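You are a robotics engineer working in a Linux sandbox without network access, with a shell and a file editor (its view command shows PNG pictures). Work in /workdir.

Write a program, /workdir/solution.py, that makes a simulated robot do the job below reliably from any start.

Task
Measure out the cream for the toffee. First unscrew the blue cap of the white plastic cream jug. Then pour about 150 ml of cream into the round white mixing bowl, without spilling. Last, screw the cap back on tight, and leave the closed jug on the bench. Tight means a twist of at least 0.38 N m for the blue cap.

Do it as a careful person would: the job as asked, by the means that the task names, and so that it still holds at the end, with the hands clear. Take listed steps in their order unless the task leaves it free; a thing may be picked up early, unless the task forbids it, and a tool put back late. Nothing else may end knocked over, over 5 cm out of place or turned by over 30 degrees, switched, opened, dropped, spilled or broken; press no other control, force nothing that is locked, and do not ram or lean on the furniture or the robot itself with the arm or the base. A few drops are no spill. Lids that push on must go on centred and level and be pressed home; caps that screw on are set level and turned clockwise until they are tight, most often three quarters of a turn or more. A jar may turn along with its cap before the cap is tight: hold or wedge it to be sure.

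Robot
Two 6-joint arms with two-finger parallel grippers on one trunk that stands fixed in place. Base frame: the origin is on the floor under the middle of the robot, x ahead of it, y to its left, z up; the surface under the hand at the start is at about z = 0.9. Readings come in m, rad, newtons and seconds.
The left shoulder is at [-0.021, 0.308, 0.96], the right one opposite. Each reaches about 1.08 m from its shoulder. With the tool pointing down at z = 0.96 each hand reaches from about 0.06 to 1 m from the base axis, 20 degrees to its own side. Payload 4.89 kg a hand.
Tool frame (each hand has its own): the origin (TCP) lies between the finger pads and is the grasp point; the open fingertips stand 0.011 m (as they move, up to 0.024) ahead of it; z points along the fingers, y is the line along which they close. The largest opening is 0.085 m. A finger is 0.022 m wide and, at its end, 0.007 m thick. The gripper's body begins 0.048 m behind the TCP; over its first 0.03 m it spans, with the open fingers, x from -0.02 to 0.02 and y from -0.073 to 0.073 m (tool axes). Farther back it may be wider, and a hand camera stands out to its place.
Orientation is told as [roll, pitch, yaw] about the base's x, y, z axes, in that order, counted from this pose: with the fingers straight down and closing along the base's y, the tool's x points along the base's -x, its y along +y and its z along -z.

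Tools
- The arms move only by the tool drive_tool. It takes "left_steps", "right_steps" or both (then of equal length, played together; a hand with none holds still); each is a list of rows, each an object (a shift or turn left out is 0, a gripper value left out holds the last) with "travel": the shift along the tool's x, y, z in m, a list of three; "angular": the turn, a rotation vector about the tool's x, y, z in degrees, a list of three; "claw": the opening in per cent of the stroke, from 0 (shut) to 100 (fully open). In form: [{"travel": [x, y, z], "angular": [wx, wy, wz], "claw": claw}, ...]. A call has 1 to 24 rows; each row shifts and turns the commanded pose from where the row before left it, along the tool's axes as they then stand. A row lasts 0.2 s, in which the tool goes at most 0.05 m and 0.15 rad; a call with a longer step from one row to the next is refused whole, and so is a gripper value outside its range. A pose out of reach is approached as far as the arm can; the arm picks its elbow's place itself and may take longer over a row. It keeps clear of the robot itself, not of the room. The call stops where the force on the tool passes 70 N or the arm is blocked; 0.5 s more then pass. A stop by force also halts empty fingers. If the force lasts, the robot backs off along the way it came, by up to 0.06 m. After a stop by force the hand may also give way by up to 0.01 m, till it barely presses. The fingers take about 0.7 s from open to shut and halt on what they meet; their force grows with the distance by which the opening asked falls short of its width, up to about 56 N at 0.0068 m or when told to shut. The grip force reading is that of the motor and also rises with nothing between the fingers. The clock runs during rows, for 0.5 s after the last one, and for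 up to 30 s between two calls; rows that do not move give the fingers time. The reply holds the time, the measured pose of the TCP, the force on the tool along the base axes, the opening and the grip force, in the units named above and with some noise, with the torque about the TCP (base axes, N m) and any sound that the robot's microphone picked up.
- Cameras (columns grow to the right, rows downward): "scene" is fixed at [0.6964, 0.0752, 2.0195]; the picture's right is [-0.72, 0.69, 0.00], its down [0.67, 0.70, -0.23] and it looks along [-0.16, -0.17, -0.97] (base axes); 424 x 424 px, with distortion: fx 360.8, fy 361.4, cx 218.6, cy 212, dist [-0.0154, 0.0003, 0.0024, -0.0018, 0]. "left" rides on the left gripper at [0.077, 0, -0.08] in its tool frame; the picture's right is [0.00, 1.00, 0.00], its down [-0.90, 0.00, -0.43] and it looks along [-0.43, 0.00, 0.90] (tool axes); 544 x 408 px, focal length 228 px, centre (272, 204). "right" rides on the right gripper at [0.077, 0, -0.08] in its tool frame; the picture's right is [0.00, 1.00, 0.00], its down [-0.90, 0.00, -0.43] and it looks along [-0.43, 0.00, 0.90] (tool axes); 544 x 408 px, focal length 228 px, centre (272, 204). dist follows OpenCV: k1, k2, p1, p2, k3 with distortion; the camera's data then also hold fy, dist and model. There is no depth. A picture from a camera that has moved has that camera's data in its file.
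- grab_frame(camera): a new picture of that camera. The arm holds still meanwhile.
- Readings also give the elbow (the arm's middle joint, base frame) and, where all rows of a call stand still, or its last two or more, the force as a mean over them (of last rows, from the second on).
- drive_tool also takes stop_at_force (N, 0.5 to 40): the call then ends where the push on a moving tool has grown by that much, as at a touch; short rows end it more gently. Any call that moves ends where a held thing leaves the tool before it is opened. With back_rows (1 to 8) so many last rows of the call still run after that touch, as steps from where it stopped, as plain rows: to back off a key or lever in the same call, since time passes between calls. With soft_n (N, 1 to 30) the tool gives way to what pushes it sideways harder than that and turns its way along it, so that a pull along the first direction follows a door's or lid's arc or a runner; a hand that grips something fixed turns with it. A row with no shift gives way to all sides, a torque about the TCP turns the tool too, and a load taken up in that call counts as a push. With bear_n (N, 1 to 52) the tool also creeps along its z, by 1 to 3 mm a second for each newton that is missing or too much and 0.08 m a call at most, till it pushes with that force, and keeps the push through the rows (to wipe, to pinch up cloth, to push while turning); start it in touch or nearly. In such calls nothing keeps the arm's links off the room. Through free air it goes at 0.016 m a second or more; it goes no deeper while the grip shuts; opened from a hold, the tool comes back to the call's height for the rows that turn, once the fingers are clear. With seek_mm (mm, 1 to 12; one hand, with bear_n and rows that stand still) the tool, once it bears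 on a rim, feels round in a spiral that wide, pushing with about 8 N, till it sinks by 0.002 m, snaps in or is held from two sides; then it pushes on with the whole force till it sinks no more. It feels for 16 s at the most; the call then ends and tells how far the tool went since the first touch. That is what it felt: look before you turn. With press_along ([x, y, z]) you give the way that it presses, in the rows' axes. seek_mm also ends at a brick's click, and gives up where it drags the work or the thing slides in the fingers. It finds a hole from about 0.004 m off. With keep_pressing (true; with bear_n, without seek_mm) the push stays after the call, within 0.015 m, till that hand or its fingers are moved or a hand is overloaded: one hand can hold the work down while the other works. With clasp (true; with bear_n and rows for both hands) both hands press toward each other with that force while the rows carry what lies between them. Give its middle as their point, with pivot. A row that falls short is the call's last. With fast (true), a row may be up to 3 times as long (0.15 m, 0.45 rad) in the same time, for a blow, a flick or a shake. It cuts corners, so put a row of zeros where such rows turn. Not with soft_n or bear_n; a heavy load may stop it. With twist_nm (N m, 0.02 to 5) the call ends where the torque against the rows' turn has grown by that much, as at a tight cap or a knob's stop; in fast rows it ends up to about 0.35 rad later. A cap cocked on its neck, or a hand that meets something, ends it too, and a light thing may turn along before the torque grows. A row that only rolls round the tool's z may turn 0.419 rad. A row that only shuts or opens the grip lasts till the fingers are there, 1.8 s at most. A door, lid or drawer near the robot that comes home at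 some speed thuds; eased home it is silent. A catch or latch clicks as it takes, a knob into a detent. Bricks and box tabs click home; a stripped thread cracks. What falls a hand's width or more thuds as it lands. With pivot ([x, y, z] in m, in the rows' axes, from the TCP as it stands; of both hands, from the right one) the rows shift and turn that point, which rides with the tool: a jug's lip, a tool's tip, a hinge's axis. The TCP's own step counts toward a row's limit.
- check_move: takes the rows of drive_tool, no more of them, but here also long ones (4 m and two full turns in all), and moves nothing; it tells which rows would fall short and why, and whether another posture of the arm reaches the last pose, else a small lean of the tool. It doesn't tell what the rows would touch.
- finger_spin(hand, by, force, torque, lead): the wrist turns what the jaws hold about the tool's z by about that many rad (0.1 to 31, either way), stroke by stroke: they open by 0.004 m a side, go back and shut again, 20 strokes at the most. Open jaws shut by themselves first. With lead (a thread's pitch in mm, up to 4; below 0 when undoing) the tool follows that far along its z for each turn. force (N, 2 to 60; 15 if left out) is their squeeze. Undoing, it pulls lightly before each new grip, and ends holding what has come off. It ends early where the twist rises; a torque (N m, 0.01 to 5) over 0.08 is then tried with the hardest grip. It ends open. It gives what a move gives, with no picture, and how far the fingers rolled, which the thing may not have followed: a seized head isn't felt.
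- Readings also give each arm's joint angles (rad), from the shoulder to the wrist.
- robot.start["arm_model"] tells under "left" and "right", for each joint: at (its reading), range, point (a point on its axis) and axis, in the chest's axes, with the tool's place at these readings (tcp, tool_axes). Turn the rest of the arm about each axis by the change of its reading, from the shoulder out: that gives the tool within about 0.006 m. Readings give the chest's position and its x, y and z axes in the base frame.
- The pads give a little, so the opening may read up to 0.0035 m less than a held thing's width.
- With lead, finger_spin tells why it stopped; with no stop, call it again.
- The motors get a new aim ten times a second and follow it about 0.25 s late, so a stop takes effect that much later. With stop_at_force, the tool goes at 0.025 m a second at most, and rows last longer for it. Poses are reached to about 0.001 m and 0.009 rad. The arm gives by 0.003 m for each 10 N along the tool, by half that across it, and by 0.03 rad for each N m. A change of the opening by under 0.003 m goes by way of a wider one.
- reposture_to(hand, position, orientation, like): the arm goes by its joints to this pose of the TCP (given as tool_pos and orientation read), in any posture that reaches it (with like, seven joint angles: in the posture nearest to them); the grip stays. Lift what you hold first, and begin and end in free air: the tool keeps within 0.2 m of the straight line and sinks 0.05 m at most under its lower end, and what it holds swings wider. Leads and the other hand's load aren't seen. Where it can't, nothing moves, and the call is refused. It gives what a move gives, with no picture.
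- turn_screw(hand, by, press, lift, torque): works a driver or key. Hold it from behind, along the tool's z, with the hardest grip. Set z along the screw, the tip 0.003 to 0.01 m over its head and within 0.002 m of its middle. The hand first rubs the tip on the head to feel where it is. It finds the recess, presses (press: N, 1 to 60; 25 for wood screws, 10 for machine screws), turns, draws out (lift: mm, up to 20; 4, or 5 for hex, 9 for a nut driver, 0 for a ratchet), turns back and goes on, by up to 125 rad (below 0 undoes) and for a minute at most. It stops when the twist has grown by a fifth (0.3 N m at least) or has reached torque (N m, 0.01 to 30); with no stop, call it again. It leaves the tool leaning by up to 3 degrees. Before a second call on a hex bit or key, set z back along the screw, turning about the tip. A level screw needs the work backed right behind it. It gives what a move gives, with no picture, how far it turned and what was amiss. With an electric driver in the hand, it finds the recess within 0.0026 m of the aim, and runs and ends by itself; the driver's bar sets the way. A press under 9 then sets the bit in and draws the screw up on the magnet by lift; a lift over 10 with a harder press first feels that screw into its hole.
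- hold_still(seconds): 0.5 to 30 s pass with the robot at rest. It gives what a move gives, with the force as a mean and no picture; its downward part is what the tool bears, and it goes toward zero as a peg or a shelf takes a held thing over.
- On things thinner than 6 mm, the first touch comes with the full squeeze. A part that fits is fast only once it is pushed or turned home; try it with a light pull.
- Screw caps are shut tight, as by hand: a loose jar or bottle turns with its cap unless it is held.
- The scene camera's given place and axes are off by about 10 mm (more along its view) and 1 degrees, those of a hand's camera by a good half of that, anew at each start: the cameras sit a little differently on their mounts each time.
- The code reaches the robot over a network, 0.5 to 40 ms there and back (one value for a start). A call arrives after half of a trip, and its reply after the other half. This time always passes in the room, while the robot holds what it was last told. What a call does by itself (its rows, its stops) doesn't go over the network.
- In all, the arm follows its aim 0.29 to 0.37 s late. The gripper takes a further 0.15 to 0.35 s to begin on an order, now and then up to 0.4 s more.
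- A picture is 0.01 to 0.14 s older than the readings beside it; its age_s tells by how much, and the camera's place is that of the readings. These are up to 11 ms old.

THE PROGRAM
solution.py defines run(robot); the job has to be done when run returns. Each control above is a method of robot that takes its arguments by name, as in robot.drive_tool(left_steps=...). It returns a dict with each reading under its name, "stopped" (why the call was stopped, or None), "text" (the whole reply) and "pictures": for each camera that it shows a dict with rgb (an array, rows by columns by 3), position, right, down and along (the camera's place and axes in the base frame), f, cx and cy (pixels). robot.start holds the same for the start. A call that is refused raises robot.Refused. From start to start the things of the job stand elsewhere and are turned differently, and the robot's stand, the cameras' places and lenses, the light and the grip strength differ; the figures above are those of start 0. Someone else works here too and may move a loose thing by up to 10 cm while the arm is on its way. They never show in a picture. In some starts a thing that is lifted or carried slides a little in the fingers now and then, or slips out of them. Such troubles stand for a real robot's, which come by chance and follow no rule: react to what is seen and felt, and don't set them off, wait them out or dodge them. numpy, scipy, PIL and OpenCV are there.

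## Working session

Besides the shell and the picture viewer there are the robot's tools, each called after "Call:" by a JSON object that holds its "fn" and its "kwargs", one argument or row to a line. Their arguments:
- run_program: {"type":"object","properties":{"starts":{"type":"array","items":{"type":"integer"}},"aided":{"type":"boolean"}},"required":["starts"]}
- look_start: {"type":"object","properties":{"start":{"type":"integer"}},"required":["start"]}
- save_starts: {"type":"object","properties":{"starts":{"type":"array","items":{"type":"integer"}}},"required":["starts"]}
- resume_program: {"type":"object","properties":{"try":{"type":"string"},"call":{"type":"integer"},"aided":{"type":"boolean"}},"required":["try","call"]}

Start 0 reads:
t: 0.0
left_tool_pos: [0.3875, 0.0177, 1.3168]
left_orientation: [0.0, 0.0, 0.0]
left_contact_force: [0.6, -0.2, 0.4]
left_wrist_torque: [-0.01, -0.03, -0.02]
left_grip_width: 0.0854
left_gripper_force: 0.0
left_joint angles: [0.627, 0.12, 0.0, 0.981, 1.103, 1.571, 0.627]
left_elbow: [0.0997, 0.384, 1.383]
right_tool_pos: [0.3703, -0.2967, 1.3167]
right_orientation: [0.0, 0.0, 0.0]
right_contact_force: [-0.2, -0.7, 0.7]
right_wrist_torque: [0.01, 0.01, -0.01]
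right_grip_width: 0.085
right_gripper_force: 0.1
right_joint angles: [-0.035, -0.321, 0.0, 1.37, 1.049, 1.571, -0.035]
right_elbow: [-0.0736, -0.4071, 1.3625]
chest position: [-0.0, 0.0, 0.9601]
chest axes: [[1.0, 0.0, 0.0], [0.0, 1.0, 0.0], [0.0, 0.0, 1.0]]
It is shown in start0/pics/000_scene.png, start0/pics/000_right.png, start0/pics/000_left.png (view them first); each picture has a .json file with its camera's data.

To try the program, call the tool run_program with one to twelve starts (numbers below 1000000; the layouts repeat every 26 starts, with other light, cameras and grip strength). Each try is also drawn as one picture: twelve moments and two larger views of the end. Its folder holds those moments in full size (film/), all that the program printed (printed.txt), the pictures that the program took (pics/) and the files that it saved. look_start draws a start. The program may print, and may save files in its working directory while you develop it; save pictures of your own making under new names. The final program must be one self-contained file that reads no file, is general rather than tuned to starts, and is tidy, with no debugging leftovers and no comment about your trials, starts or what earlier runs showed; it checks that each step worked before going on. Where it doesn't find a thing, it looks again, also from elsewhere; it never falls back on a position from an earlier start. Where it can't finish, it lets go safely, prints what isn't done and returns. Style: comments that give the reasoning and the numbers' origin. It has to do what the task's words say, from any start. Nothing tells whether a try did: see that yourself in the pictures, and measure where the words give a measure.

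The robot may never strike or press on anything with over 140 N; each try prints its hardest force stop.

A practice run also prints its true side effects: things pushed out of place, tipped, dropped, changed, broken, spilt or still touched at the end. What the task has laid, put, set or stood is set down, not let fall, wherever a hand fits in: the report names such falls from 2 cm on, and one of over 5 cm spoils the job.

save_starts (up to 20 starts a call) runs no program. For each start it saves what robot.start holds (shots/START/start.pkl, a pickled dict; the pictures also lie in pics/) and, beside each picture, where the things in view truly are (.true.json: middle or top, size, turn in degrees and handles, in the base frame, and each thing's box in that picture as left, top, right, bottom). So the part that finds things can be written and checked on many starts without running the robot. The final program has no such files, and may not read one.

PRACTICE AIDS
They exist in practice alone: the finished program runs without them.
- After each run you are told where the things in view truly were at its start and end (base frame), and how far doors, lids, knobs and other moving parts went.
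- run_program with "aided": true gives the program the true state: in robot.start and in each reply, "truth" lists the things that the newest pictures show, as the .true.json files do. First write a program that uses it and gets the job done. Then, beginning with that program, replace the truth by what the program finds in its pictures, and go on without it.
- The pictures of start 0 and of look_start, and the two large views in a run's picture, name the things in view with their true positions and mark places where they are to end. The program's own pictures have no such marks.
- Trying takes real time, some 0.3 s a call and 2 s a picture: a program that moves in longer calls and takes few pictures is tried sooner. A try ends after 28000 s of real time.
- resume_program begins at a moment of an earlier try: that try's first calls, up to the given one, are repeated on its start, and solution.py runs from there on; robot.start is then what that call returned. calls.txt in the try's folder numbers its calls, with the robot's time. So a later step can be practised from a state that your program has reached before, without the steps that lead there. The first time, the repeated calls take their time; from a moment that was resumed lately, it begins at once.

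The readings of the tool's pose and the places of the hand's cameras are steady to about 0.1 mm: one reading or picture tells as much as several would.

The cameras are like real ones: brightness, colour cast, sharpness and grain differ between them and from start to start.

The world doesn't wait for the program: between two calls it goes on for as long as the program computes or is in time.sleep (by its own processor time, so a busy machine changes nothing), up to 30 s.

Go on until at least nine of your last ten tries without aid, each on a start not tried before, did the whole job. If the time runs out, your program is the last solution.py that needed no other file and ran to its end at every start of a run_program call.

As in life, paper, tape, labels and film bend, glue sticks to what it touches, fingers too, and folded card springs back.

```bash
cd /workdir; ls -laR . | head -50; cat start0/pics/*.json; nproc; free -g; python3 -c "import cv2, scipy, numpy; print(cv2.__version__, scipy.__version__, numpy.__version__)"; pip list 2>/dev/null
```

```text
.:
total 16
drwxr-xr-x  4 agent agent 4096 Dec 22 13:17 .
drwxr-xr-x 22 root  root  4096 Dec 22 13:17 ..
drwxr-xr-x  2 agent agent 4096 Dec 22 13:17 pics
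drwxr-xr-x  3 agent agent 4096 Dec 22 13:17 start0

./pics:
total 8
drwxr-xr-x 2 agent agent 4096 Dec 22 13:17 .
drwxr-xr-x 4 agent agent 4096 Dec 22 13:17 ..

./start0:
total 12
drwxr-xr-x 3 agent agent 4096 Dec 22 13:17 .
drwxr-xr-x 4 agent agent 4096 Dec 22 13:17 ..
drwxr-xr-x 2 agent agent 4096 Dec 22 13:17 pics

./start0/pics:
total 928
drwxr-xr-x 2 agent agent   4096 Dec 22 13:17 .
drwxr-xr-x 3 agent agent   4096 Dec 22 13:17 ..
-rw-r--r-- 1 agent agent    192 Jan  1  1970 000_left.json
-rw-r--r-- 1 agent agent 312813 Jan  1  1970 000_left.png
-rw-r--r-- 1 agent agent    197 Jan  1  1970 000_right.json
-rw-r--r-- 1 agent agent 326909 Jan  1  1970 000_right.png
-rw-r--r-- 1 agent agent    276 Jan  1  1970 000_scene.json
-rw-r--r-- 1 agent agent 283540 Jan  1  1970 000_scene.png
{"position": [0.3118, 0.0187, 1.397], "right": [-0.0007, 1.0, -0.0], "down": [0.9027, 0.0006, 0.4301], "along": [0.4301, 0.0002, -0.9027], "f": 228.1, "cx": 272.0, "cy": 204.0, "age_s": 0.015}{"position": [0.2929, -0.2972, 1.3965], "right": [-0.0006, 1.0, -0.0002], "down": [0.9029, 0.0007, 0.4299], "along": [0.4299, 0.0001, -0.9029], "f": 228.1, "cx": 272.0, "cy": 204.0, "age_s": 0.034}{"position": [0.6964, 0.0752, 2.0195], "right": [-0.7218, 0.6921, 0.0], "down": [0.6737, 0.7026, -0.229], "along": [-0.1585, -0.1653, -0.9734], "f": 360.8, "cx": 218.6, "cy": 212.0, "fy": 361.4, "dist": [-0.0154, 0.0003, 0.0024, -0.0018, 0], "model": "radial", "age_s": 0.101}2
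               total        used        free      shared  buff/cache   available
Mem:               3           0           3           0           0           3
Swap:              0           0           0
4.12.0 1.16.1 2.3.5
```

View /workdir/start0/pics/000_scene.png

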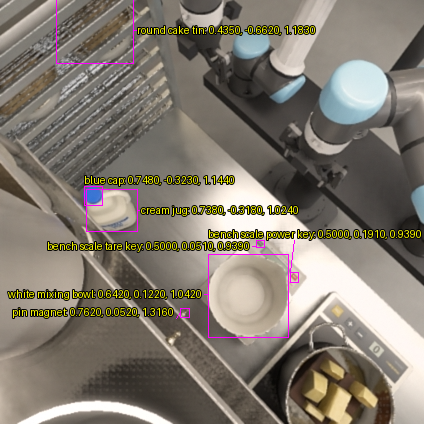

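View /workdir/start0/pics/000_right.png

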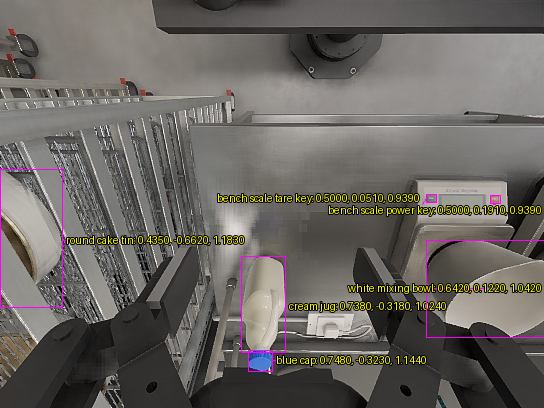

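View /workdir/start0/pics/000_left.png

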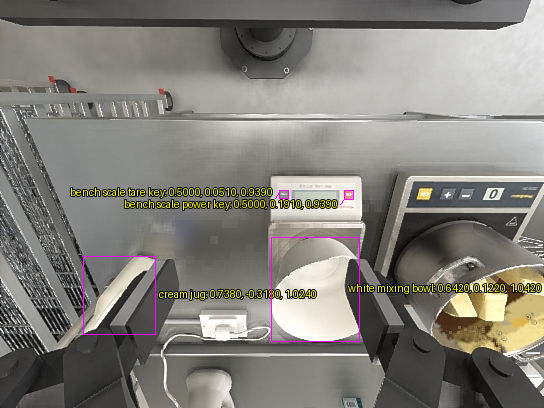

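Call:
{"fn": "save_starts", "kwargs": {
  "starts": [0,1,2,3,4,5,6,7,8,9,10,11,12,13,14,15,16,17,18,19]
}}

```text
shots/0: start.pkl, pics/000_scene.true.json, pics/000_right.true.json, pics/000_left.true.json
shots/1: start.pkl, pics/000_scene.true.json, pics/000_right.true.json, pics/000_left.true.json
shots/2: start.pkl, pics/000_scene.true.json, pics/000_right.true.json, pics/000_left.true.json
shots/3: start.pkl, pics/000_scene.true.json, pics/000_right.true.json, pics/000_left.true.json
shots/4: start.pkl, pics/000_scene.true.json, pics/000_right.true.json, pics/000_left.true.json
shots/5: start.pkl, pics/000_scene.true.json, pics/000_right.true.json, pics/000_left.true.json
shots/6: start.pkl, pics/000_scene.true.json, pics/000_right.true.json, pics/000_left.true.json
shots/7: start.pkl, pics/000_scene.true.json, pics/000_right.true.json, pics/000_left.true.json
shots/8: start.pkl, pics/000_scene.true.json, pics/000_right.true.json, pics/000_left.true.json
shots/9: start.pkl, pics/000_scene.true.json, pics/000_right.true.json, pics/000_left.true.json
shots/10: start.pkl, pics/000_scene.true.json, pics/000_right.true.json, pics/000_left.true.json
shots/11: start.pkl, pics/000_scene.true.json, pics/000_right.true.json, pics/000_left.true.json
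shots/12: start.pkl, pics/000_scene.true.json, pics/000_right.true.json, pics/000_left.true.json
shots/13: start.pkl, pics/000_scene.true.json, pics/000_right.true.json, pics/000_left.true.json
shots/14: start.pkl, pics/000_scene.true.json, pics/000_right.true.json, pics/000_left.true.json
shots/15: start.pkl, pics/000_scene.true.json, pics/000_right.true.json, pics/000_left.true.json
shots/16: start.pkl, pics/000_scene.true.json, pics/000_right.true.json, pics/000_left.true.json
shots/17: start.pkl, pics/000_scene.true.json, pics/000_right.true.json, pics/000_left.true.json
shots/18: start.pkl, pics/000_scene.true.json, pics/000_right.true.json, pics/000_left.true.json
shots/19: start.pkl, pics/000_scene.true.json, pics/000_right.true.json, pics/000_left.true.json
```

Call:
{"fn": "look_start", "kwargs": {
  "start": 1
}}

```text
t: 0.0
left_tool_pos: [0.3878, -0.0021, 1.3641]
left_orientation: [0.0, 0.0, -0.002]
left_contact_force: [0.2, -0.2, 0.1]
left_wrist_torque: [0.0, 0.03, -0.01]
left_grip_width: 0.085
left_gripper_force: 0.0
left_joint angles: [0.656, 0.244, 0.0, 0.688, 0.932, 1.571, 0.656]
left_elbow: [0.1351, 0.3551, 1.3718]
right_tool_pos: [0.3328, -0.3379, 1.3738]
right_orientation: [0.0, -0.002, 0.0]
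right_contact_force: [1.2, 0.2, -0.9]
right_wrist_torque: [0.03, 0.0, -0.02]
right_grip_width: 0.0854
right_gripper_force: 0.1
right_joint angles: [-0.197, -0.349, 0.0, 1.208, 0.86, 1.571, -0.197]
right_elbow: [-0.0805, -0.3848, 1.3605]
chest position: [-0.0, 0.0, 0.9599]
chest axes: [[1.0, -0.0004, 0.0], [0.0004, 1.0, 0.0], [0.0, 0.0, 1.0]]
pictures: runs/002_start1/pics/000_scene.png, runs/002_start1/pics/000_right.png, runs/002_start1/pics/000_left.png
```

Call:
{"fn": "save_starts", "kwargs": {
  "starts": [20,21,22,23,24,25]
}}

```text
shots/20: start.pkl, pics/000_scene.true.json, pics/000_right.true.json, pics/000_left.true.json
shots/21: start.pkl, pics/000_scene.true.json, pics/000_right.true.json, pics/000_left.true.json
shots/22: start.pkl, pics/000_scene.true.json, pics/000_right.true.json, pics/000_left.true.json
shots/23: start.pkl, pics/000_scene.true.json, pics/000_right.true.json, pics/000_left.true.json
shots/24: start.pkl, pics/000_scene.true.json, pics/000_right.true.json, pics/000_left.true.json
shots/25: start.pkl, pics/000_scene.true.json, pics/000_right.true.json, pics/000_left.true.json
```

```bash
cd /workdir; cat shots/0/pics/000_scene.true.json; echo; cat shots/0/pics/000_left.true.json; echo; python3 -c "
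import pickle
d=pickle.load(open('shots/0/start.pkl','rb'))
for k,v in d.items():
    if k!='pictures': print(k,':',v)
for k,v in d['pictures'].items(): print(k,{a:b for a,b in v.items() if a!='rgb'})
"
```

```text
{"time_s": 0.0, "things": [{"name": "cream jug", "centre": [0.738, -0.318, 1.024], "size": [0.132, 0.088, 0.248], "yaw": 154.0, "tilt": 0, "foot_top_z": [0.9, 1.148], "box": [86, 189, 137, 231]}, {"name": "white mixing bowl", "centre": [0.642, 0.122, 1.042], "size": [0.198, 0.193, 0.129], "yaw": 180.0, "tilt": 0, "foot_top_z": [0.978, 1.107], "box": [208, 254, 288, 337]}, {"name": "pin magnet", "centre": [0.762, 0.052, 1.316], "size": [0.012, 0.012, 0.016], "yaw": 0.0, "tilt": 90, "foot_top_z": [1.31, 1.322], "box": [180, 308, 189, 317]}, {"name": "round cake tin", "centre": [0.435, -0.662, 1.183], "size": [0.194, 0.194, 0.043], "yaw": -140.0, "tilt": 0, "foot_top_z": [1.162, 1.205], "box": [56, -7, 133, 63]}, {"name": "bench scale tare key", "centre": [0.5, 0.051, 0.939], "handles": [[0.499, 0.051, 0.939]], "moves": "slides", "axis": [0.47, 0.0, -0.88], "now": -0.0, "shut_open": [0.0, 0.002], "box": [256, 240, 264, 247]}, {"name": "blue cap", "centre": [0.748, -0.323, 1.144], "size": [0.043, 0.043, 0.014], "yaw": 154.0, "tilt": 0, "foot_top_z": [1.137, 1.151], "box": [84, 186, 102, 205]}, {"name": "bench scale power key", "centre": [0.5, 0.191, 0.939], "handles": [[0.499, 0.191, 0.939]], "moves": "slides", "axis": [0.47, 0.0, -0.88], "now": -0.0, "shut_open": [0.0, 0.002], "box": [290, 272, 298, 282]}]}
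{"time_s": 0.0, "things": [{"name": "cream jug", "centre": [0.738, -0.318, 1.024], "size": [0.132, 0.088, 0.248], "yaw": 154.0, "tilt": 0, "foot_top_z": [0.9, 1.148], "box": [83, 256, 155, 334]}, {"name": "white mixing bowl", "centre": [0.642, 0.122, 1.042], "size": [0.198, 0.193, 0.129], "yaw": 180.0, "tilt": 0, "foot_top_z": [0.978, 1.107], "box": [271, 237, 359, 341]}, {"name": "pin magnet", "centre": [0.762, 0.052, 1.316], "size": [0.012, 0.012, 0.016], "yaw": 0.0, "tilt": 90, "foot_top_z": [1.31, 1.322]}, {"name": "round cake tin", "centre": [0.435, -0.662, 1.183], "size": [0.194, 0.194, 0.043], "yaw": -140.0, "tilt": 0, "foot_top_z": [1.162, 1.205]}, {"name": "bench scale tare key", "centre": [0.5, 0.051, 0.939], "handles": [[0.499, 0.051, 0.939]], "moves": "slides", "axis": [0.47, 0.0, -0.88], "now": -0.0, "shut_open": [0.0, 0.002], "box": [279, 190, 288, 198]}, {"name": "blue cap", "centre": [0.748, -0.323, 1.144], "size": [0.043, 0.043, 0.014], "yaw": 154.0, "tilt": 0, "foot_top_z": [1.137, 1.151]}, {"name": "bench scale power key", "centre": [0.5, 0.191, 0.939], "handles": [[0.499, 0.191, 0.939]], "moves": "slides", "axis": [0.47, 0.0, -0.88], "now": -0.0, "shut_open": [0.0, 0.002], "box": [344, 190, 353, 199]}]}
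stopped : None
text : t: 0.0
left_tool_pos: [0.3875, 0.0177, 1.3168]
left_orientation: [0.0, 0.0, 0.0]
left_contact_force: [0.6, -0.2, 0.4]
left_wrist_torque: [-0.01, -0.03, -0.02]
left_grip_width: 0.0854
left_gripper_force: 0.0
left_joint angles: [0.627, 0.12, 0.0, 0.981, 1.103, 1.571, 0.627]
left_elbow: [0.0997, 0.384, 1.383]
right_tool_pos: [0.3703, -0.2967, 1.3167]
right_orientation: [0.0, 0.0, 0.0]
right_contact_force: [-0.2, -0.7, 0.7]
right_wrist_torque: [0.01, 0.01, -0.01]
right_grip_width: 0.085
right_gripper_force: 0.1
right_joint angles: [-0.035, -0.321, 0.0, 1.37, 1.049, 1.571, -0.035]
right_elbow: [-0.0736, -0.4071, 1.3625]
chest position: [-0.0, 0.0, 0.9601]
chest axes: [[1.0, 0.0, 0.0], [0.0, 1.0, 0.0], [0.0, 0.0, 1.0]]
t : 0.0
left_tool_pos : [0.3875, 0.0177, 1.3168]
left_orientation : [0.0, 0.0, 0.0]
left_contact_force : [0.6, -0.2, 0.4]
left_wrist_torque : [-0.01, -0.03, -0.02]
left_grip_width : 0.0854
left_gripper_force : 0.0
left_joint angles : [0.627, 0.12, 0.0, 0.981, 1.103, 1.571, 0.627]
left_elbow : [0.0997, 0.384, 1.383]
right_tool_pos : [0.3703, -0.2967, 1.3167]
right_orientation : [0.0, 0.0, 0.0]
right_contact_force : [-0.2, -0.7, 0.7]
right_wrist_torque : [0.01, 0.01, -0.01]
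right_grip_width : 0.085
right_gripper_force : 0.1
right_joint angles : [-0.035, -0.321, 0.0, 1.37, 1.049, 1.571, -0.035]
right_elbow : [-0.0736, -0.4071, 1.3625]
chest position : [-0.0, 0.0, 0.9601]
chest axes : [[1.0, 0.0, 0.0], [0.0, 1.0, 0.0], [0.0, 0.0, 1.0]]
arm_model : {'left': {'at': [0.6264, 0.12113, 0.0, 0.98157, 1.1027, 1.57062, 0.6264], 'range': [[-2.96706, 2.96706], [-1.65806, 1.95477], [0.0, 0.0], [0.03491, 2.86234], [-1.15192, 4.76475], [-2.96706, 2.96706], [-3.05433, 3.05433]], 'point': [[0.06, 0.42, 0.0], [-0.0209, 0.3082, 0.0], [-0.0209, 0.3082, 0.0], [0.0975, 0.3842, 0.4219], [0.3809, 0.1791, 0.5987], [0.3065, 0.0762, 0.5987], [0.3875, 0.0176, 0.4987]], 'axis': [[0.0, 0.0, -1.0], [0.5863, 0.8101, 0.0], [0.0, 0.0, 0.0], [0.5863, 0.8101, 0.0], [-0.5863, -0.8101, 0.0], [0.8101, -0.5863, 0.0], [0.0001, 0.0, 1.0]], 'slides': [False, False, False, False, False, False, False], 'tcp': [0.3875, 0.0176, 0.3567], 'tool_axes': [[-1.0, 0.0001, 0.0001], [0.0001, 1.0, 0.0], [-0.0001, 0.0, -1.0]]}, 'right': {'at': [-0.03491, -0.32114, 0.0, 1.36991, 1.04877, 1.5708, -0.03491], 'range': [[-2.96706, 2.96706], [-1.65806, 1.95477], [0.0, 0.0], [0.03491, 2.86234], [-1.15192, 4.76475], [-2.96706, 2.96706], [-3.05433, 3.05433]], 'point': [[0.06, -0.42, 0.0], [0.0648, -0.2821, 0.0], [0.0648, -0.2821, 0.0], [-0.0738, -0.4083, 0.4033], [0.2658, -0.4202, 0.5987], [0.2702, -0.2932, 0.5987], [0.3701, -0.2967, 0.4987]], 'axis': [[0.0, 0.0, 1.0], [0.0348, 0.9994, 0.0], [0.0, 0.0, 0.0], [0.0348, 0.9994, 0.0], [-0.0348, -0.9994, 0.0], [-0.9994, 0.0348, 0.0], [0.0, 0.0, -1.0]], 'slides': [False, False, False, False, False, False, False], 'tcp': [0.3701, -0.2967, 0.3567], 'tool_axes': [[-1.0, 0.0, 0.0], [0.0, 1.0, 0.0], [0.0, 0.0, -1.0]]}}
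scene {'position': array([0.6964, 0.0752, 2.0195]), 'right': array([-0.7218,  0.6921,  0.    ]), 'down': array([ 0.6737,  0.7026, -0.229 ]), 'along': array([-0.1585, -0.1653, -0.9734]), 'f': 360.8, 'cx': 218.6, 'cy': 212.0, 'fy': 361.4, 'dist': array([-0.0154,  0.0003,  0.0024, -0.0018,  0.    ]), 'model': 'radial', 'age_s': 0.101}
right {'position': array([ 0.2929, -0.2972,  1.3965]), 'right': array([-6.e-04,  1.e+00, -2.e-04]), 'down': array([9.029e-01, 7.000e-04, 4.299e-01]), 'along': array([ 4.299e-01,  1.000e-04, -9.029e-01]), 'f': 228.1, 'cx': 272.0, 'cy': 204.0, 'age_s': 0.034}
left {'position': array([0.3118, 0.0187, 1.397 ]), 'right': array([-7.e-04,  1.e+00, -0.e+00]), 'down': array([9.027e-01, 6.000e-04, 4.301e-01]), 'along': array([ 4.301e-01,  2.000e-04, -9.027e-01]), 'f': 228.1, 'cx': 272.0, 'cy': 204.0, 'age_s': 0.015}
```

```bash
cd /workdir; mkdir -p dev; cat > dev/summ.py <<'E'
import json,pickle,numpy as np
from PIL import Image,ImageDraw
ims=[]
for s in range(26):
    T={}
    for c in ['scene','left','right']:
        for t in json.load(open(f'shots/{s}/pics/000_{c}.true.json'))['things']: T[t['name']]=t
    d=pickle.load(open(f'shots/{s}/start.pkl','rb'))
    print('---',s,d['left_tool_pos'],d['right_tool_pos'],d['pictures']['scene']['position'],d['pictures']['scene']['rgb'].shape,d['pictures']['scene']['f'],d['pictures']['left']['f'],d['chest position'])
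    for n,t in T.items():
        if 'key' in n and 'tare' not in n: continue
        print('   ',n,t['centre'],t.get('size'),t.get('yaw'),t.get('foot_top_z'))
    im=Image.fromarray(d['pictures']['scene']['rgb']); ImageDraw.Draw(im).text((3,3),str(s),fill='red'); ims.append(im)
for k in range(3):
    W=Image.new('RGB',(424*3,424*3))
    for i,im in enumerate(ims[k*9:k*9+9]): W.paste(im,(424*(i%3),424*(i//3)))
    W.save(f'dev/sc{k}.png')
E
python3 dev/summ.py
```

```text
--- 0 [0.3875, 0.0177, 1.3168] [0.3703, -0.2967, 1.3167] [0.6964 0.0752 2.0195] (424, 424, 3) 360.8 228.1 [-0.0, 0.0, 0.9601]
    cream jug [0.738, -0.318, 1.024] [0.132, 0.088, 0.248] 154.0 [0.9, 1.148]
    white mixing bowl [0.642, 0.122, 1.042] [0.198, 0.193, 0.129] 180.0 [0.978, 1.107]
    pin magnet [0.762, 0.052, 1.316] [0.012, 0.012, 0.016] 0.0 [1.31, 1.322]
    round cake tin [0.435, -0.662, 1.183] [0.194, 0.194, 0.043] -140.0 [1.162, 1.205]
    bench scale tare key [0.5, 0.051, 0.939] None None None
    blue cap [0.748, -0.323, 1.144] [0.043, 0.043, 0.014] 154.0 [1.137, 1.151]
--- 1 [0.3878, -0.0021, 1.3641] [0.3328, -0.3379, 1.3738] [ 0.5461 -0.1328  2.0644] (424, 424, 3) 443.2 228.1 [-0.0, 0.0, 0.9599]
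    cream jug [0.423, -0.238, 1.024] [0.132, 0.088, 0.248] -156.0 [0.9, 1.148]
    white mixing bowl [0.642, 0.072, 1.042] [0.198, 0.193, 0.129] 180.0 [0.978, 1.107]
    blue cap [0.433, -0.234, 1.144] [0.043, 0.043, 0.014] -156.0 [1.137, 1.151]
    pin magnet [0.762, 0.002, 1.316] [0.012, 0.012, 0.016] 0.0 [1.31, 1.322]
    round cake tin [0.434, -0.712, 1.183] [0.194, 0.194, 0.043] -140.0 [1.162, 1.205]
    bench scale tare key [0.5, 0.001, 0.939] None None None
--- 2 [0.3871, 0.026, 1.3534] [0.362, -0.3065, 1.3169] [ 0.6332 -0.1423  2.0113] (424, 424, 3) 437.3 228.1 [0.0, 0.0001, 0.9598]
    cream jug [0.718, -0.315, 1.024] [0.132, 0.088, 0.248] 178.0 [0.9, 1.148]
    white mixing bowl [0.642, 0.072, 1.042] [0.198, 0.193, 0.129] 180.0 [0.978, 1.107]
    pin magnet [0.762, 0.002, 1.316] [0.012, 0.012, 0.016] 0.0 [1.31, 1.322]
    blue cap [0.729, -0.315, 1.144] [0.043, 0.043, 0.014] 177.0 [1.137, 1.151]
    bench scale tare key [0.5, 0.001, 0.939] None None None
    round cake tin [0.435, -0.712, 1.183] [0.194, 0.194, 0.043] -140.0 [1.162, 1.205]
--- 3 [0.3716, 0.1113, 1.3168] [0.3826, -0.2803, 1.3168] [ 0.6723 -0.3424  1.9266] (424, 424, 3) 482.3 228.1 [0.0, 0.0, 0.96]
    cream jug [0.734, -0.205, 1.024] [0.132, 0.088, 0.248] -163.0 [0.9, 1.148]
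    white mixing bowl [0.642, 0.072, 1.042] [0.198, 0.193, 0.129] 180.0 [0.978, 1.107]
    blue cap [0.744, -0.202, 1.144] [0.043, 0.043, 0.014] -163.0 [1.137, 1.151]
    pin magnet [0.762, 0.002, 1.316] [0.012, 0.012, 0.016] 0.0 [1.31, 1.322]
    bench scale tare key [0.5, 0.001, 0.939] None None None
    butter piece [0.619, 0.351, 1.059] [0.03, 0.045, 0.075] -168.0 [1.022, 1.097]
--- 4 [0.3838, 0.0564, 1.317] [0.322, -0.2166, 1.3512] [0.702  0.0595 2.0258] (424, 424, 3) 454.8 228.1 [0.0, -0.0001, 0.96]
    cream jug [0.625, -0.219, 1.024] [0.132, 0.088, 0.248] 67.0 [0.9, 1.148]
    white mixing bowl [0.642, 0.172, 1.042] [0.198, 0.193, 0.129] 180.0 [0.978, 1.107]
    blue cap [0.621, -0.229, 1.144] [0.043, 0.043, 0.014] 67.0 [1.137, 1.151]
    pin magnet [0.762, 0.102, 1.316] [0.012, 0.012, 0.016] 0.0 [1.31, 1.322]
    bench scale tare key [0.5, 0.101, 0.939] None None None
    round cake tin [0.434, -0.612, 1.183] [0.194, 0.194, 0.043] -140.0 [1.162, 1.205]
--- 5 [0.3596, 0.146, 1.317] [0.3523, -0.1625, 1.3759] [ 0.5506 -0.0289  2.0546] (424, 424, 3) 421.2 228.1 [-0.0, 0.0001, 0.9602]
    cream jug [0.449, -0.074, 1.024] [0.132, 0.088, 0.248] 95.0 [0.9, 1.148]
    white mixing bowl [0.692, 0.172, 1.042] [0.198, 0.193, 0.129] 180.0 [0.978, 1.107]
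    blue cap [0.45, -0.085, 1.144] [0.043, 0.043, 0.014] 95.0 [1.137, 1.151]
    bench scale tare key [0.55, 0.101, 0.939] None None None
--- 6 [0.3667, 0.1272, 1.3168] [0.3543, -0.1575, 1.3748] [0.371  0.2337 1.9059] (424, 424, 3) 572.7 228.1 [0.0001, 0.0, 0.9598]
    cream jug [0.65, -0.118, 1.024] [0.132, 0.088, 0.248] 159.0 [0.9, 1.148]
    white mixing bowl [0.592, 0.122, 1.042] [0.198, 0.193, 0.129] 180.0 [0.978, 1.107]
    pin magnet [0.712, 0.052, 1.316] [0.012, 0.012, 0.016] 0.0 [1.31, 1.322]
    blue cap [0.66, -0.122, 1.144] [0.043, 0.043, 0.014] 159.0 [1.137, 1.151]
    bench scale tare key [0.45, 0.051, 0.939] None None None
    bench scale [0.553, 0.122, 0.939] [0.21, 0.269, 0.078] -90.0 [0.9, 0.978]
    butter piece [0.569, 0.401, 1.059] [0.03, 0.045, 0.075] -168.0 [1.022, 1.097]
    perforated utensil pot [0.79, -0.17, 1.399] [0.116, 0.116, 0.132] -163.0 [1.333, 1.465]
--- 7 [0.3806, 0.0756, 1.3169] [0.3534, -0.1607, 1.3169] [ 0.5075 -0.0267  2.037 ] (424, 424, 3) 440.3 228.1 [0.0, -0.0, 0.96]
    cream jug [0.489, -0.136, 1.024] [0.132, 0.088, 0.248] 156.0 [0.9, 1.148]
    white mixing bowl [0.642, 0.172, 1.042] [0.198, 0.193, 0.129] 180.0 [0.978, 1.107]
    blue cap [0.499, -0.14, 1.144] [0.043, 0.043, 0.014] 156.0 [1.137, 1.151]
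    pin magnet [0.762, 0.102, 1.316] [0.012, 0.012, 0.016] 0.0 [1.31, 1.322]
    bench scale tare key [0.5, 0.101, 0.939] None None None
--- 8 [0.3593, 0.1464, 1.3555] [0.3353, -0.195, 1.367] [ 0.6243 -0.0654  1.9947] (424, 424, 3) 476.2 228.1 [-0.0001, 0.0002, 0.96]
    cream jug [0.544, -0.076, 1.024] [0.132, 0.088, 0.248] 21.0 [0.9, 1.148]
    white mixing bowl [0.642, 0.122, 1.042] [0.198, 0.193, 0.129] 180.0 [0.978, 1.107]
    blue cap [0.534, -0.08, 1.144] [0.043, 0.043, 0.014] 21.0 [1.137, 1.151]
    pin magnet [0.762, 0.052, 1.316] [0.012, 0.012, 0.016] 0.0 [1.31, 1.322]
--- 9 [0.388, -0.0147, 1.317] [0.3646, -0.3036, 1.3168] [0.6053 0.2211 1.9872] (424, 424, 3) 425.2 228.1 [-0.0, 0.0, 0.96]
    cream jug [0.551, -0.307, 1.024] [0.132, 0.088, 0.248] 44.0 [0.9, 1.148]
    white mixing bowl [0.592, 0.122, 1.042] [0.198, 0.193, 0.129] 180.0 [0.978, 1.107]
    blue cap [0.543, -0.315, 1.144] [0.043, 0.043, 0.014] 44.0 [1.137, 1.151]
    pin magnet [0.712, 0.075, 1.608] [0.012, 0.012, 0.016] 0.0 [1.603, 1.614]
    round cake tin [0.385, -0.662, 1.183] [0.194, 0.194, 0.043] -140.0 [1.162, 1.205]
    bench scale tare key [0.45, 0.051, 0.939] None None None
    perforated utensil pot [0.791, -0.17, 1.399] [0.116, 0.116, 0.132] -163.0 [1.333, 1.465]
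    bench scale [0.553, 0.122, 0.939] [0.21, 0.269, 0.078] -90.0 [0.9, 0.978]
--- 10 [0.3829, 0.0639, 1.3461] [0.3528, -0.3168, 1.3816] [ 0.6385 -0.1396  2.0234] (424, 424, 3) 408.5 228.1 [0.0, -0.0, 0.9599]
    cream jug [0.674, -0.255, 1.024] [0.132, 0.088, 0.248] 109.0 [0.9, 1.148]
    white mixing bowl [0.642, 0.122, 1.042] [0.198, 0.193, 0.129] 180.0 [0.978, 1.107]
    pin magnet [0.762, 0.052, 1.316] [0.012, 0.012, 0.016] 0.0 [1.31, 1.322]
    blue cap [0.678, -0.265, 1.144] [0.043, 0.043, 0.014] 109.0 [1.137, 1.151]
    round cake tin [0.434, -0.662, 1.183] [0.194, 0.194, 0.043] -140.0 [1.162, 1.205]
    bench scale tare key [0.5, 0.051, 0.939] None None None
--- 11 [0.3774, 0.0892, 1.3696] [0.3417, -0.1838, 1.3169] [0.6212 0.0975 2.1019] (424, 424, 3) 423.0 228.1 [-0.0001, 0.0001, 0.9599]
    cream jug [0.492, -0.178, 1.024] [0.132, 0.088, 0.248] 41.0 [0.9, 1.148]
    white mixing bowl [0.692, 0.272, 1.042] [0.198, 0.193, 0.129] 180.0 [0.978, 1.107]
    blue cap [0.484, -0.185, 1.144] [0.043, 0.043, 0.014] 41.0 [1.137, 1.151]
    round cake tin [0.485, -0.512, 1.183] [0.194, 0.194, 0.043] -140.0 [1.162, 1.205]
--- 12 [0.3728, 0.1076, 1.3169] [0.3749, -0.2906, 1.3166] [ 0.6318 -0.0341  2.0566] (424, 424, 3) 481.5 228.1 [-0.0001, 0.0001, 0.9602]
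    cream jug [0.569, -0.219, 1.024] [0.132, 0.088, 0.248] -81.0 [0.9, 1.148]
    white mixing bowl [0.692, 0.172, 1.042] [0.198, 0.193, 0.129] 180.0 [0.978, 1.107]
    blue cap [0.567, -0.208, 1.144] [0.043, 0.043, 0.014] -81.0 [1.137, 1.151]
    round cake tin [0.485, -0.612, 1.183] [0.194, 0.194, 0.043] -140.0 [1.162, 1.205]
    bench scale tare key [0.55, 0.101, 0.939] None None None
    pin magnet [0.812, 0.102, 1.316] [0.012, 0.012, 0.016] 0.0 [1.31, 1.322]
--- 13 [0.3849, 0.0482, 1.3678] [0.345, -0.3254, 1.3492] [0.6247 0.2086 2.0118] (424, 424, 3) 405.7 228.1 [0.0001, -0.0, 0.9599]
    cream jug [0.677, -0.298, 1.024] [0.132, 0.088, 0.248] 39.0 [0.9, 1.148]
    white mixing bowl [0.692, 0.122, 1.042] [0.198, 0.193, 0.129] 180.0 [0.978, 1.107]
    blue cap [0.669, -0.305, 1.144] [0.043, 0.043, 0.014] 39.0 [1.137, 1.151]
    round cake tin [0.484, -0.662, 1.183] [0.194, 0.194, 0.043] -140.0 [1.162, 1.205]
    pin magnet [0.812, 0.052, 1.316] [0.012, 0.012, 0.016] 0.0 [1.31, 1.322]
--- 14 [0.3727, 0.1078, 1.3664] [0.3516, -0.1642, 1.3168] [0.7856 0.0059 1.9743] (424, 424, 3) 514.2 228.1 [0.0001, -0.0, 0.9601]
    cream jug [0.714, -0.134, 1.024] [0.132, 0.088, 0.248] -49.0 [0.9, 1.148]
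    white mixing bowl [0.687, 0.094, 1.042] [0.198, 0.193, 0.129] -172.0 [0.978, 1.107]
    blue cap [0.707, -0.125, 1.144] [0.043, 0.043, 0.014] -49.0 [1.137, 1.151]
    pin magnet [0.812, 0.052, 1.316] [0.012, 0.012, 0.016] 0.0 [1.31, 1.322]
--- 15 [0.3604, 0.1435, 1.3171] [0.3404, -0.186, 1.3169] [ 0.6038 -0.1674  1.9907] (424, 424, 3) 539.1 228.1 [-0.0001, -0.0, 0.96]
    cream jug [0.783, -0.128, 1.024] [0.132, 0.088, 0.248] -66.0 [0.9, 1.148]
    white mixing bowl [0.692, 0.172, 1.042] [0.198, 0.193, 0.129] 180.0 [0.978, 1.107]
    bench scale tare key [0.55, 0.101, 0.939] None None None
--- 16 [0.3793, 0.0821, 1.317] [0.3347, -0.1963, 1.3169] [ 0.5506 -0.0236  2.0312] (424, 424, 3) 447.4 228.1 [0.0001, 0.0002, 0.96]
    cream jug [0.51, -0.129, 1.024] [0.132, 0.088, 0.248] -123.0 [0.9, 1.148]
    white mixing bowl [0.642, 0.172, 1.042] [0.198, 0.193, 0.129] 180.0 [0.978, 1.107]
    blue cap [0.516, -0.12, 1.144] [0.043, 0.043, 0.014] -123.0 [1.137, 1.151]
    pin magnet [0.762, 0.102, 1.316] [0.012, 0.012, 0.016] 0.0 [1.31, 1.322]
    bench scale tare key [0.5, 0.101, 0.939] None None None
    round cake tin [0.434, -0.612, 1.183] [0.194, 0.194, 0.043] -140.0 [1.162, 1.205]
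--- 17 [0.3856, 0.043, 1.3169] [0.3599, -0.3086, 1.3605] [ 0.6483 -0.0249  2.0557] (424, 424, 3) 471.8 228.1 [-0.0, 0.0, 0.9602]
    cream jug [0.46, -0.263, 1.024] [0.132, 0.088, 0.248] -17.0 [0.9, 1.148]
    white mixing bowl [0.642, 0.122, 1.042] [0.198, 0.193, 0.129] 180.0 [0.978, 1.107]
    blue cap [0.45, -0.26, 1.144] [0.043, 0.043, 0.014] -17.0 [1.137, 1.151]
    pin magnet [0.762, 0.052, 1.316] [0.012, 0.012, 0.016] 0.0 [1.31, 1.322]
    bench scale tare key [0.5, 0.051, 0.939] None None None
    round cake tin [0.434, -0.662, 1.183] [0.194, 0.194, 0.043] -140.0 [1.162, 1.205]
--- 18 [0.3872, -0.0252, 1.3169] [0.3679, -0.4232, 1.3171] [ 0.7324 -0.1795  2.0659] (424, 424, 3) 437.7 228.1 [0.0001, 0.0, 0.9599]
    cream jug [0.496, -0.304, 1.024] [0.132, 0.088, 0.248] 10.0 [0.9, 1.148]
    white mixing bowl [0.692, 0.072, 1.042] [0.198, 0.193, 0.129] 180.0 [0.978, 1.107]
    blue cap [0.485, -0.306, 1.144] [0.043, 0.043, 0.014] 10.0 [1.137, 1.151]
    round cake tin [0.484, -0.712, 1.183] [0.194, 0.194, 0.043] -140.0 [1.162, 1.205]
    bench scale tare key [0.55, 0.001, 0.939] None None None
    pin magnet [0.812, 0.002, 1.316] [0.012, 0.012, 0.016] 0.0 [1.31, 1.322]
--- 19 [0.3856, 0.042, 1.3171] [0.2621, -0.2862, 1.4177] [0.7408 0.092  2.0236] (424, 424, 3) 391.9 228.1 [0.0001, -0.0001, 0.96]
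    cream jug [0.447, -0.295, 1.024] [0.132, 0.088, 0.248] 1.0 [0.9, 1.148]
    white mixing bowl [0.642, 0.122, 1.042] [0.198, 0.193, 0.129] 180.0 [0.978, 1.107]
    blue cap [0.436, -0.295, 1.144] [0.043, 0.043, 0.014] 1.0 [1.137, 1.151]
    pin magnet [0.762, 0.052, 1.316] [0.012, 0.012, 0.016] 0.0 [1.31, 1.322]
    bench scale tare key [0.5, 0.051, 0.939] None None None
--- 20 [0.3766, 0.0937, 1.3168] [0.3853, -0.2767, 1.3166] [0.6939 0.1926 1.9779] (424, 424, 3) 408.2 228.1 [0.0, 0.0001, 0.9601]
    cream jug [0.727, -0.158, 1.024] [0.132, 0.088, 0.248] 14.0 [0.9, 1.148]
    white mixing bowl [0.692, 0.122, 1.042] [0.198, 0.193, 0.129] 180.0 [0.978, 1.107]
    blue cap [0.716, -0.161, 1.144] [0.043, 0.043, 0.014] 13.0 [1.137, 1.151]
    bench scale tare key [0.55, 0.051, 0.939] None None None
    round cake tin [0.485, -0.662, 1.183] [0.194, 0.194, 0.043] -140.0 [1.162, 1.205]
    pin magnet [0.812, 0.052, 1.316] [0.012, 0.012, 0.016] 0.0 [1.31, 1.322]
--- 21 [0.3877, 0.0157, 1.3169] [0.3133, -0.3558, 1.3852] [0.6359 0.0226 2.0792] (424, 424, 3) 366.0 228.1 [-0.0002, -0.0, 0.9601]
    cream jug [0.64, -0.359, 1.024] [0.132, 0.088, 0.248] -20.0 [0.9, 1.148]
    white mixing bowl [0.692, 0.122, 1.042] [0.198, 0.193, 0.129] 180.0 [0.978, 1.107]
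    blue cap [0.63, -0.355, 1.144] [0.043, 0.043, 0.014] -20.0 [1.137, 1.151]
    round cake tin [0.485, -0.662, 1.183] [0.194, 0.194, 0.043] -140.0 [1.162, 1.205]
    bench scale tare key [0.55, 0.051, 0.939] None None None
    pin magnet [0.812, 0.052, 1.316] [0.012, 0.012, 0.016] 0.0 [1.31, 1.322]
--- 22 [0.3631, 0.1369, 1.3169] [0.3261, -0.2102, 1.3169] [ 0.6595 -0.0451  2.0059] (424, 424, 3) 512.6 228.1 [0.0, -0.0001, 0.9599]
    cream jug [0.588, -0.142, 1.024] [0.132, 0.088, 0.248] 11.0 [0.9, 1.148]
    white mixing bowl [0.692, 0.122, 1.042] [0.198, 0.193, 0.129] 180.0 [0.978, 1.107]
    blue cap [0.577, -0.144, 1.144] [0.043, 0.043, 0.014] 11.0 [1.137, 1.151]
    bench scale tare key [0.55, 0.051, 0.939] None None None
--- 23 [0.3754, 0.0985, 1.3171] [0.3061, -0.2386, 1.34] [ 0.6128 -0.0789  2.0461] (424, 424, 3) 431.3 228.1 [-0.0001, 0.0, 0.9601]
    cream jug [0.566, -0.24, 1.024] [0.132, 0.088, 0.248] 163.0 [0.9, 1.148]
    white mixing bowl [0.642, 0.172, 1.042] [0.198, 0.193, 0.129] 180.0 [0.978, 1.107]
    blue cap [0.576, -0.243, 1.144] [0.043, 0.043, 0.014] 163.0 [1.137, 1.151]
    pin magnet [0.762, 0.102, 1.316] [0.012, 0.012, 0.016] 0.0 [1.31, 1.322]
    bench scale tare key [0.5, 0.101, 0.939] None None None
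    round cake tin [0.435, -0.612, 1.183] [0.194, 0.194, 0.043] -140.0 [1.162, 1.205]
--- 24 [0.385, 0.0494, 1.343] [0.3472, -0.3233, 1.3167] [ 0.6759 -0.293   2.0327] (424, 424, 3) 441.6 228.1 [-0.0001, -0.0, 0.96]
    cream jug [0.648, -0.332, 1.024] [0.132, 0.088, 0.248] 105.0 [0.9, 1.148]
    white mixing bowl [0.692, 0.072, 1.042] [0.198, 0.193, 0.129] 180.0 [0.978, 1.107]
    blue cap [0.651, -0.343, 1.144] [0.043, 0.043, 0.014] 105.0 [1.137, 1.151]
    pin magnet [0.812, 0.002, 1.316] [0.012, 0.012, 0.016] 0.0 [1.31, 1.322]
    round cake tin [0.485, -0.712, 1.183] [0.194, 0.194, 0.043] -140.0 [1.162, 1.205]
    bench scale tare key [0.55, 0.001, 0.939] None None None
--- 25 [0.3876, 0.0215, 1.317] [0.3689, -0.298, 1.3168] [0.5482 0.0745 2.0277] (424, 424, 3) 428.0 228.1 [0.0002, 0.0001, 0.96]
    cream jug [0.403, -0.187, 1.024] [0.132, 0.088, 0.248] -106.0 [0.9, 1.148]
    white mixing bowl [0.592, 0.072, 1.042] [0.198, 0.193, 0.129] 180.0 [0.978, 1.107]
    blue cap [0.406, -0.177, 1.144] [0.043, 0.043, 0.014] -106.0 [1.137, 1.151]
    pin magnet [0.712, 0.002, 1.316] [0.012, 0.012, 0.016] 0.0 [1.31, 1.322]
    bench scale tare key [0.45, 0.001, 0.939] None None None
    bench scale [0.553, 0.072, 0.939] [0.21, 0.269, 0.078] -90.0 [0.9, 0.978]
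    piping nozzle [0.803, -0.096, 1.36] [0.027, 0.027, 0.046] 180.0 [1.337, 1.383]
    perforated utensil pot [0.791, -0.22, 1.399] [0.116, 0.116, 0.132] -163.0 [1.333, 1.465]
```

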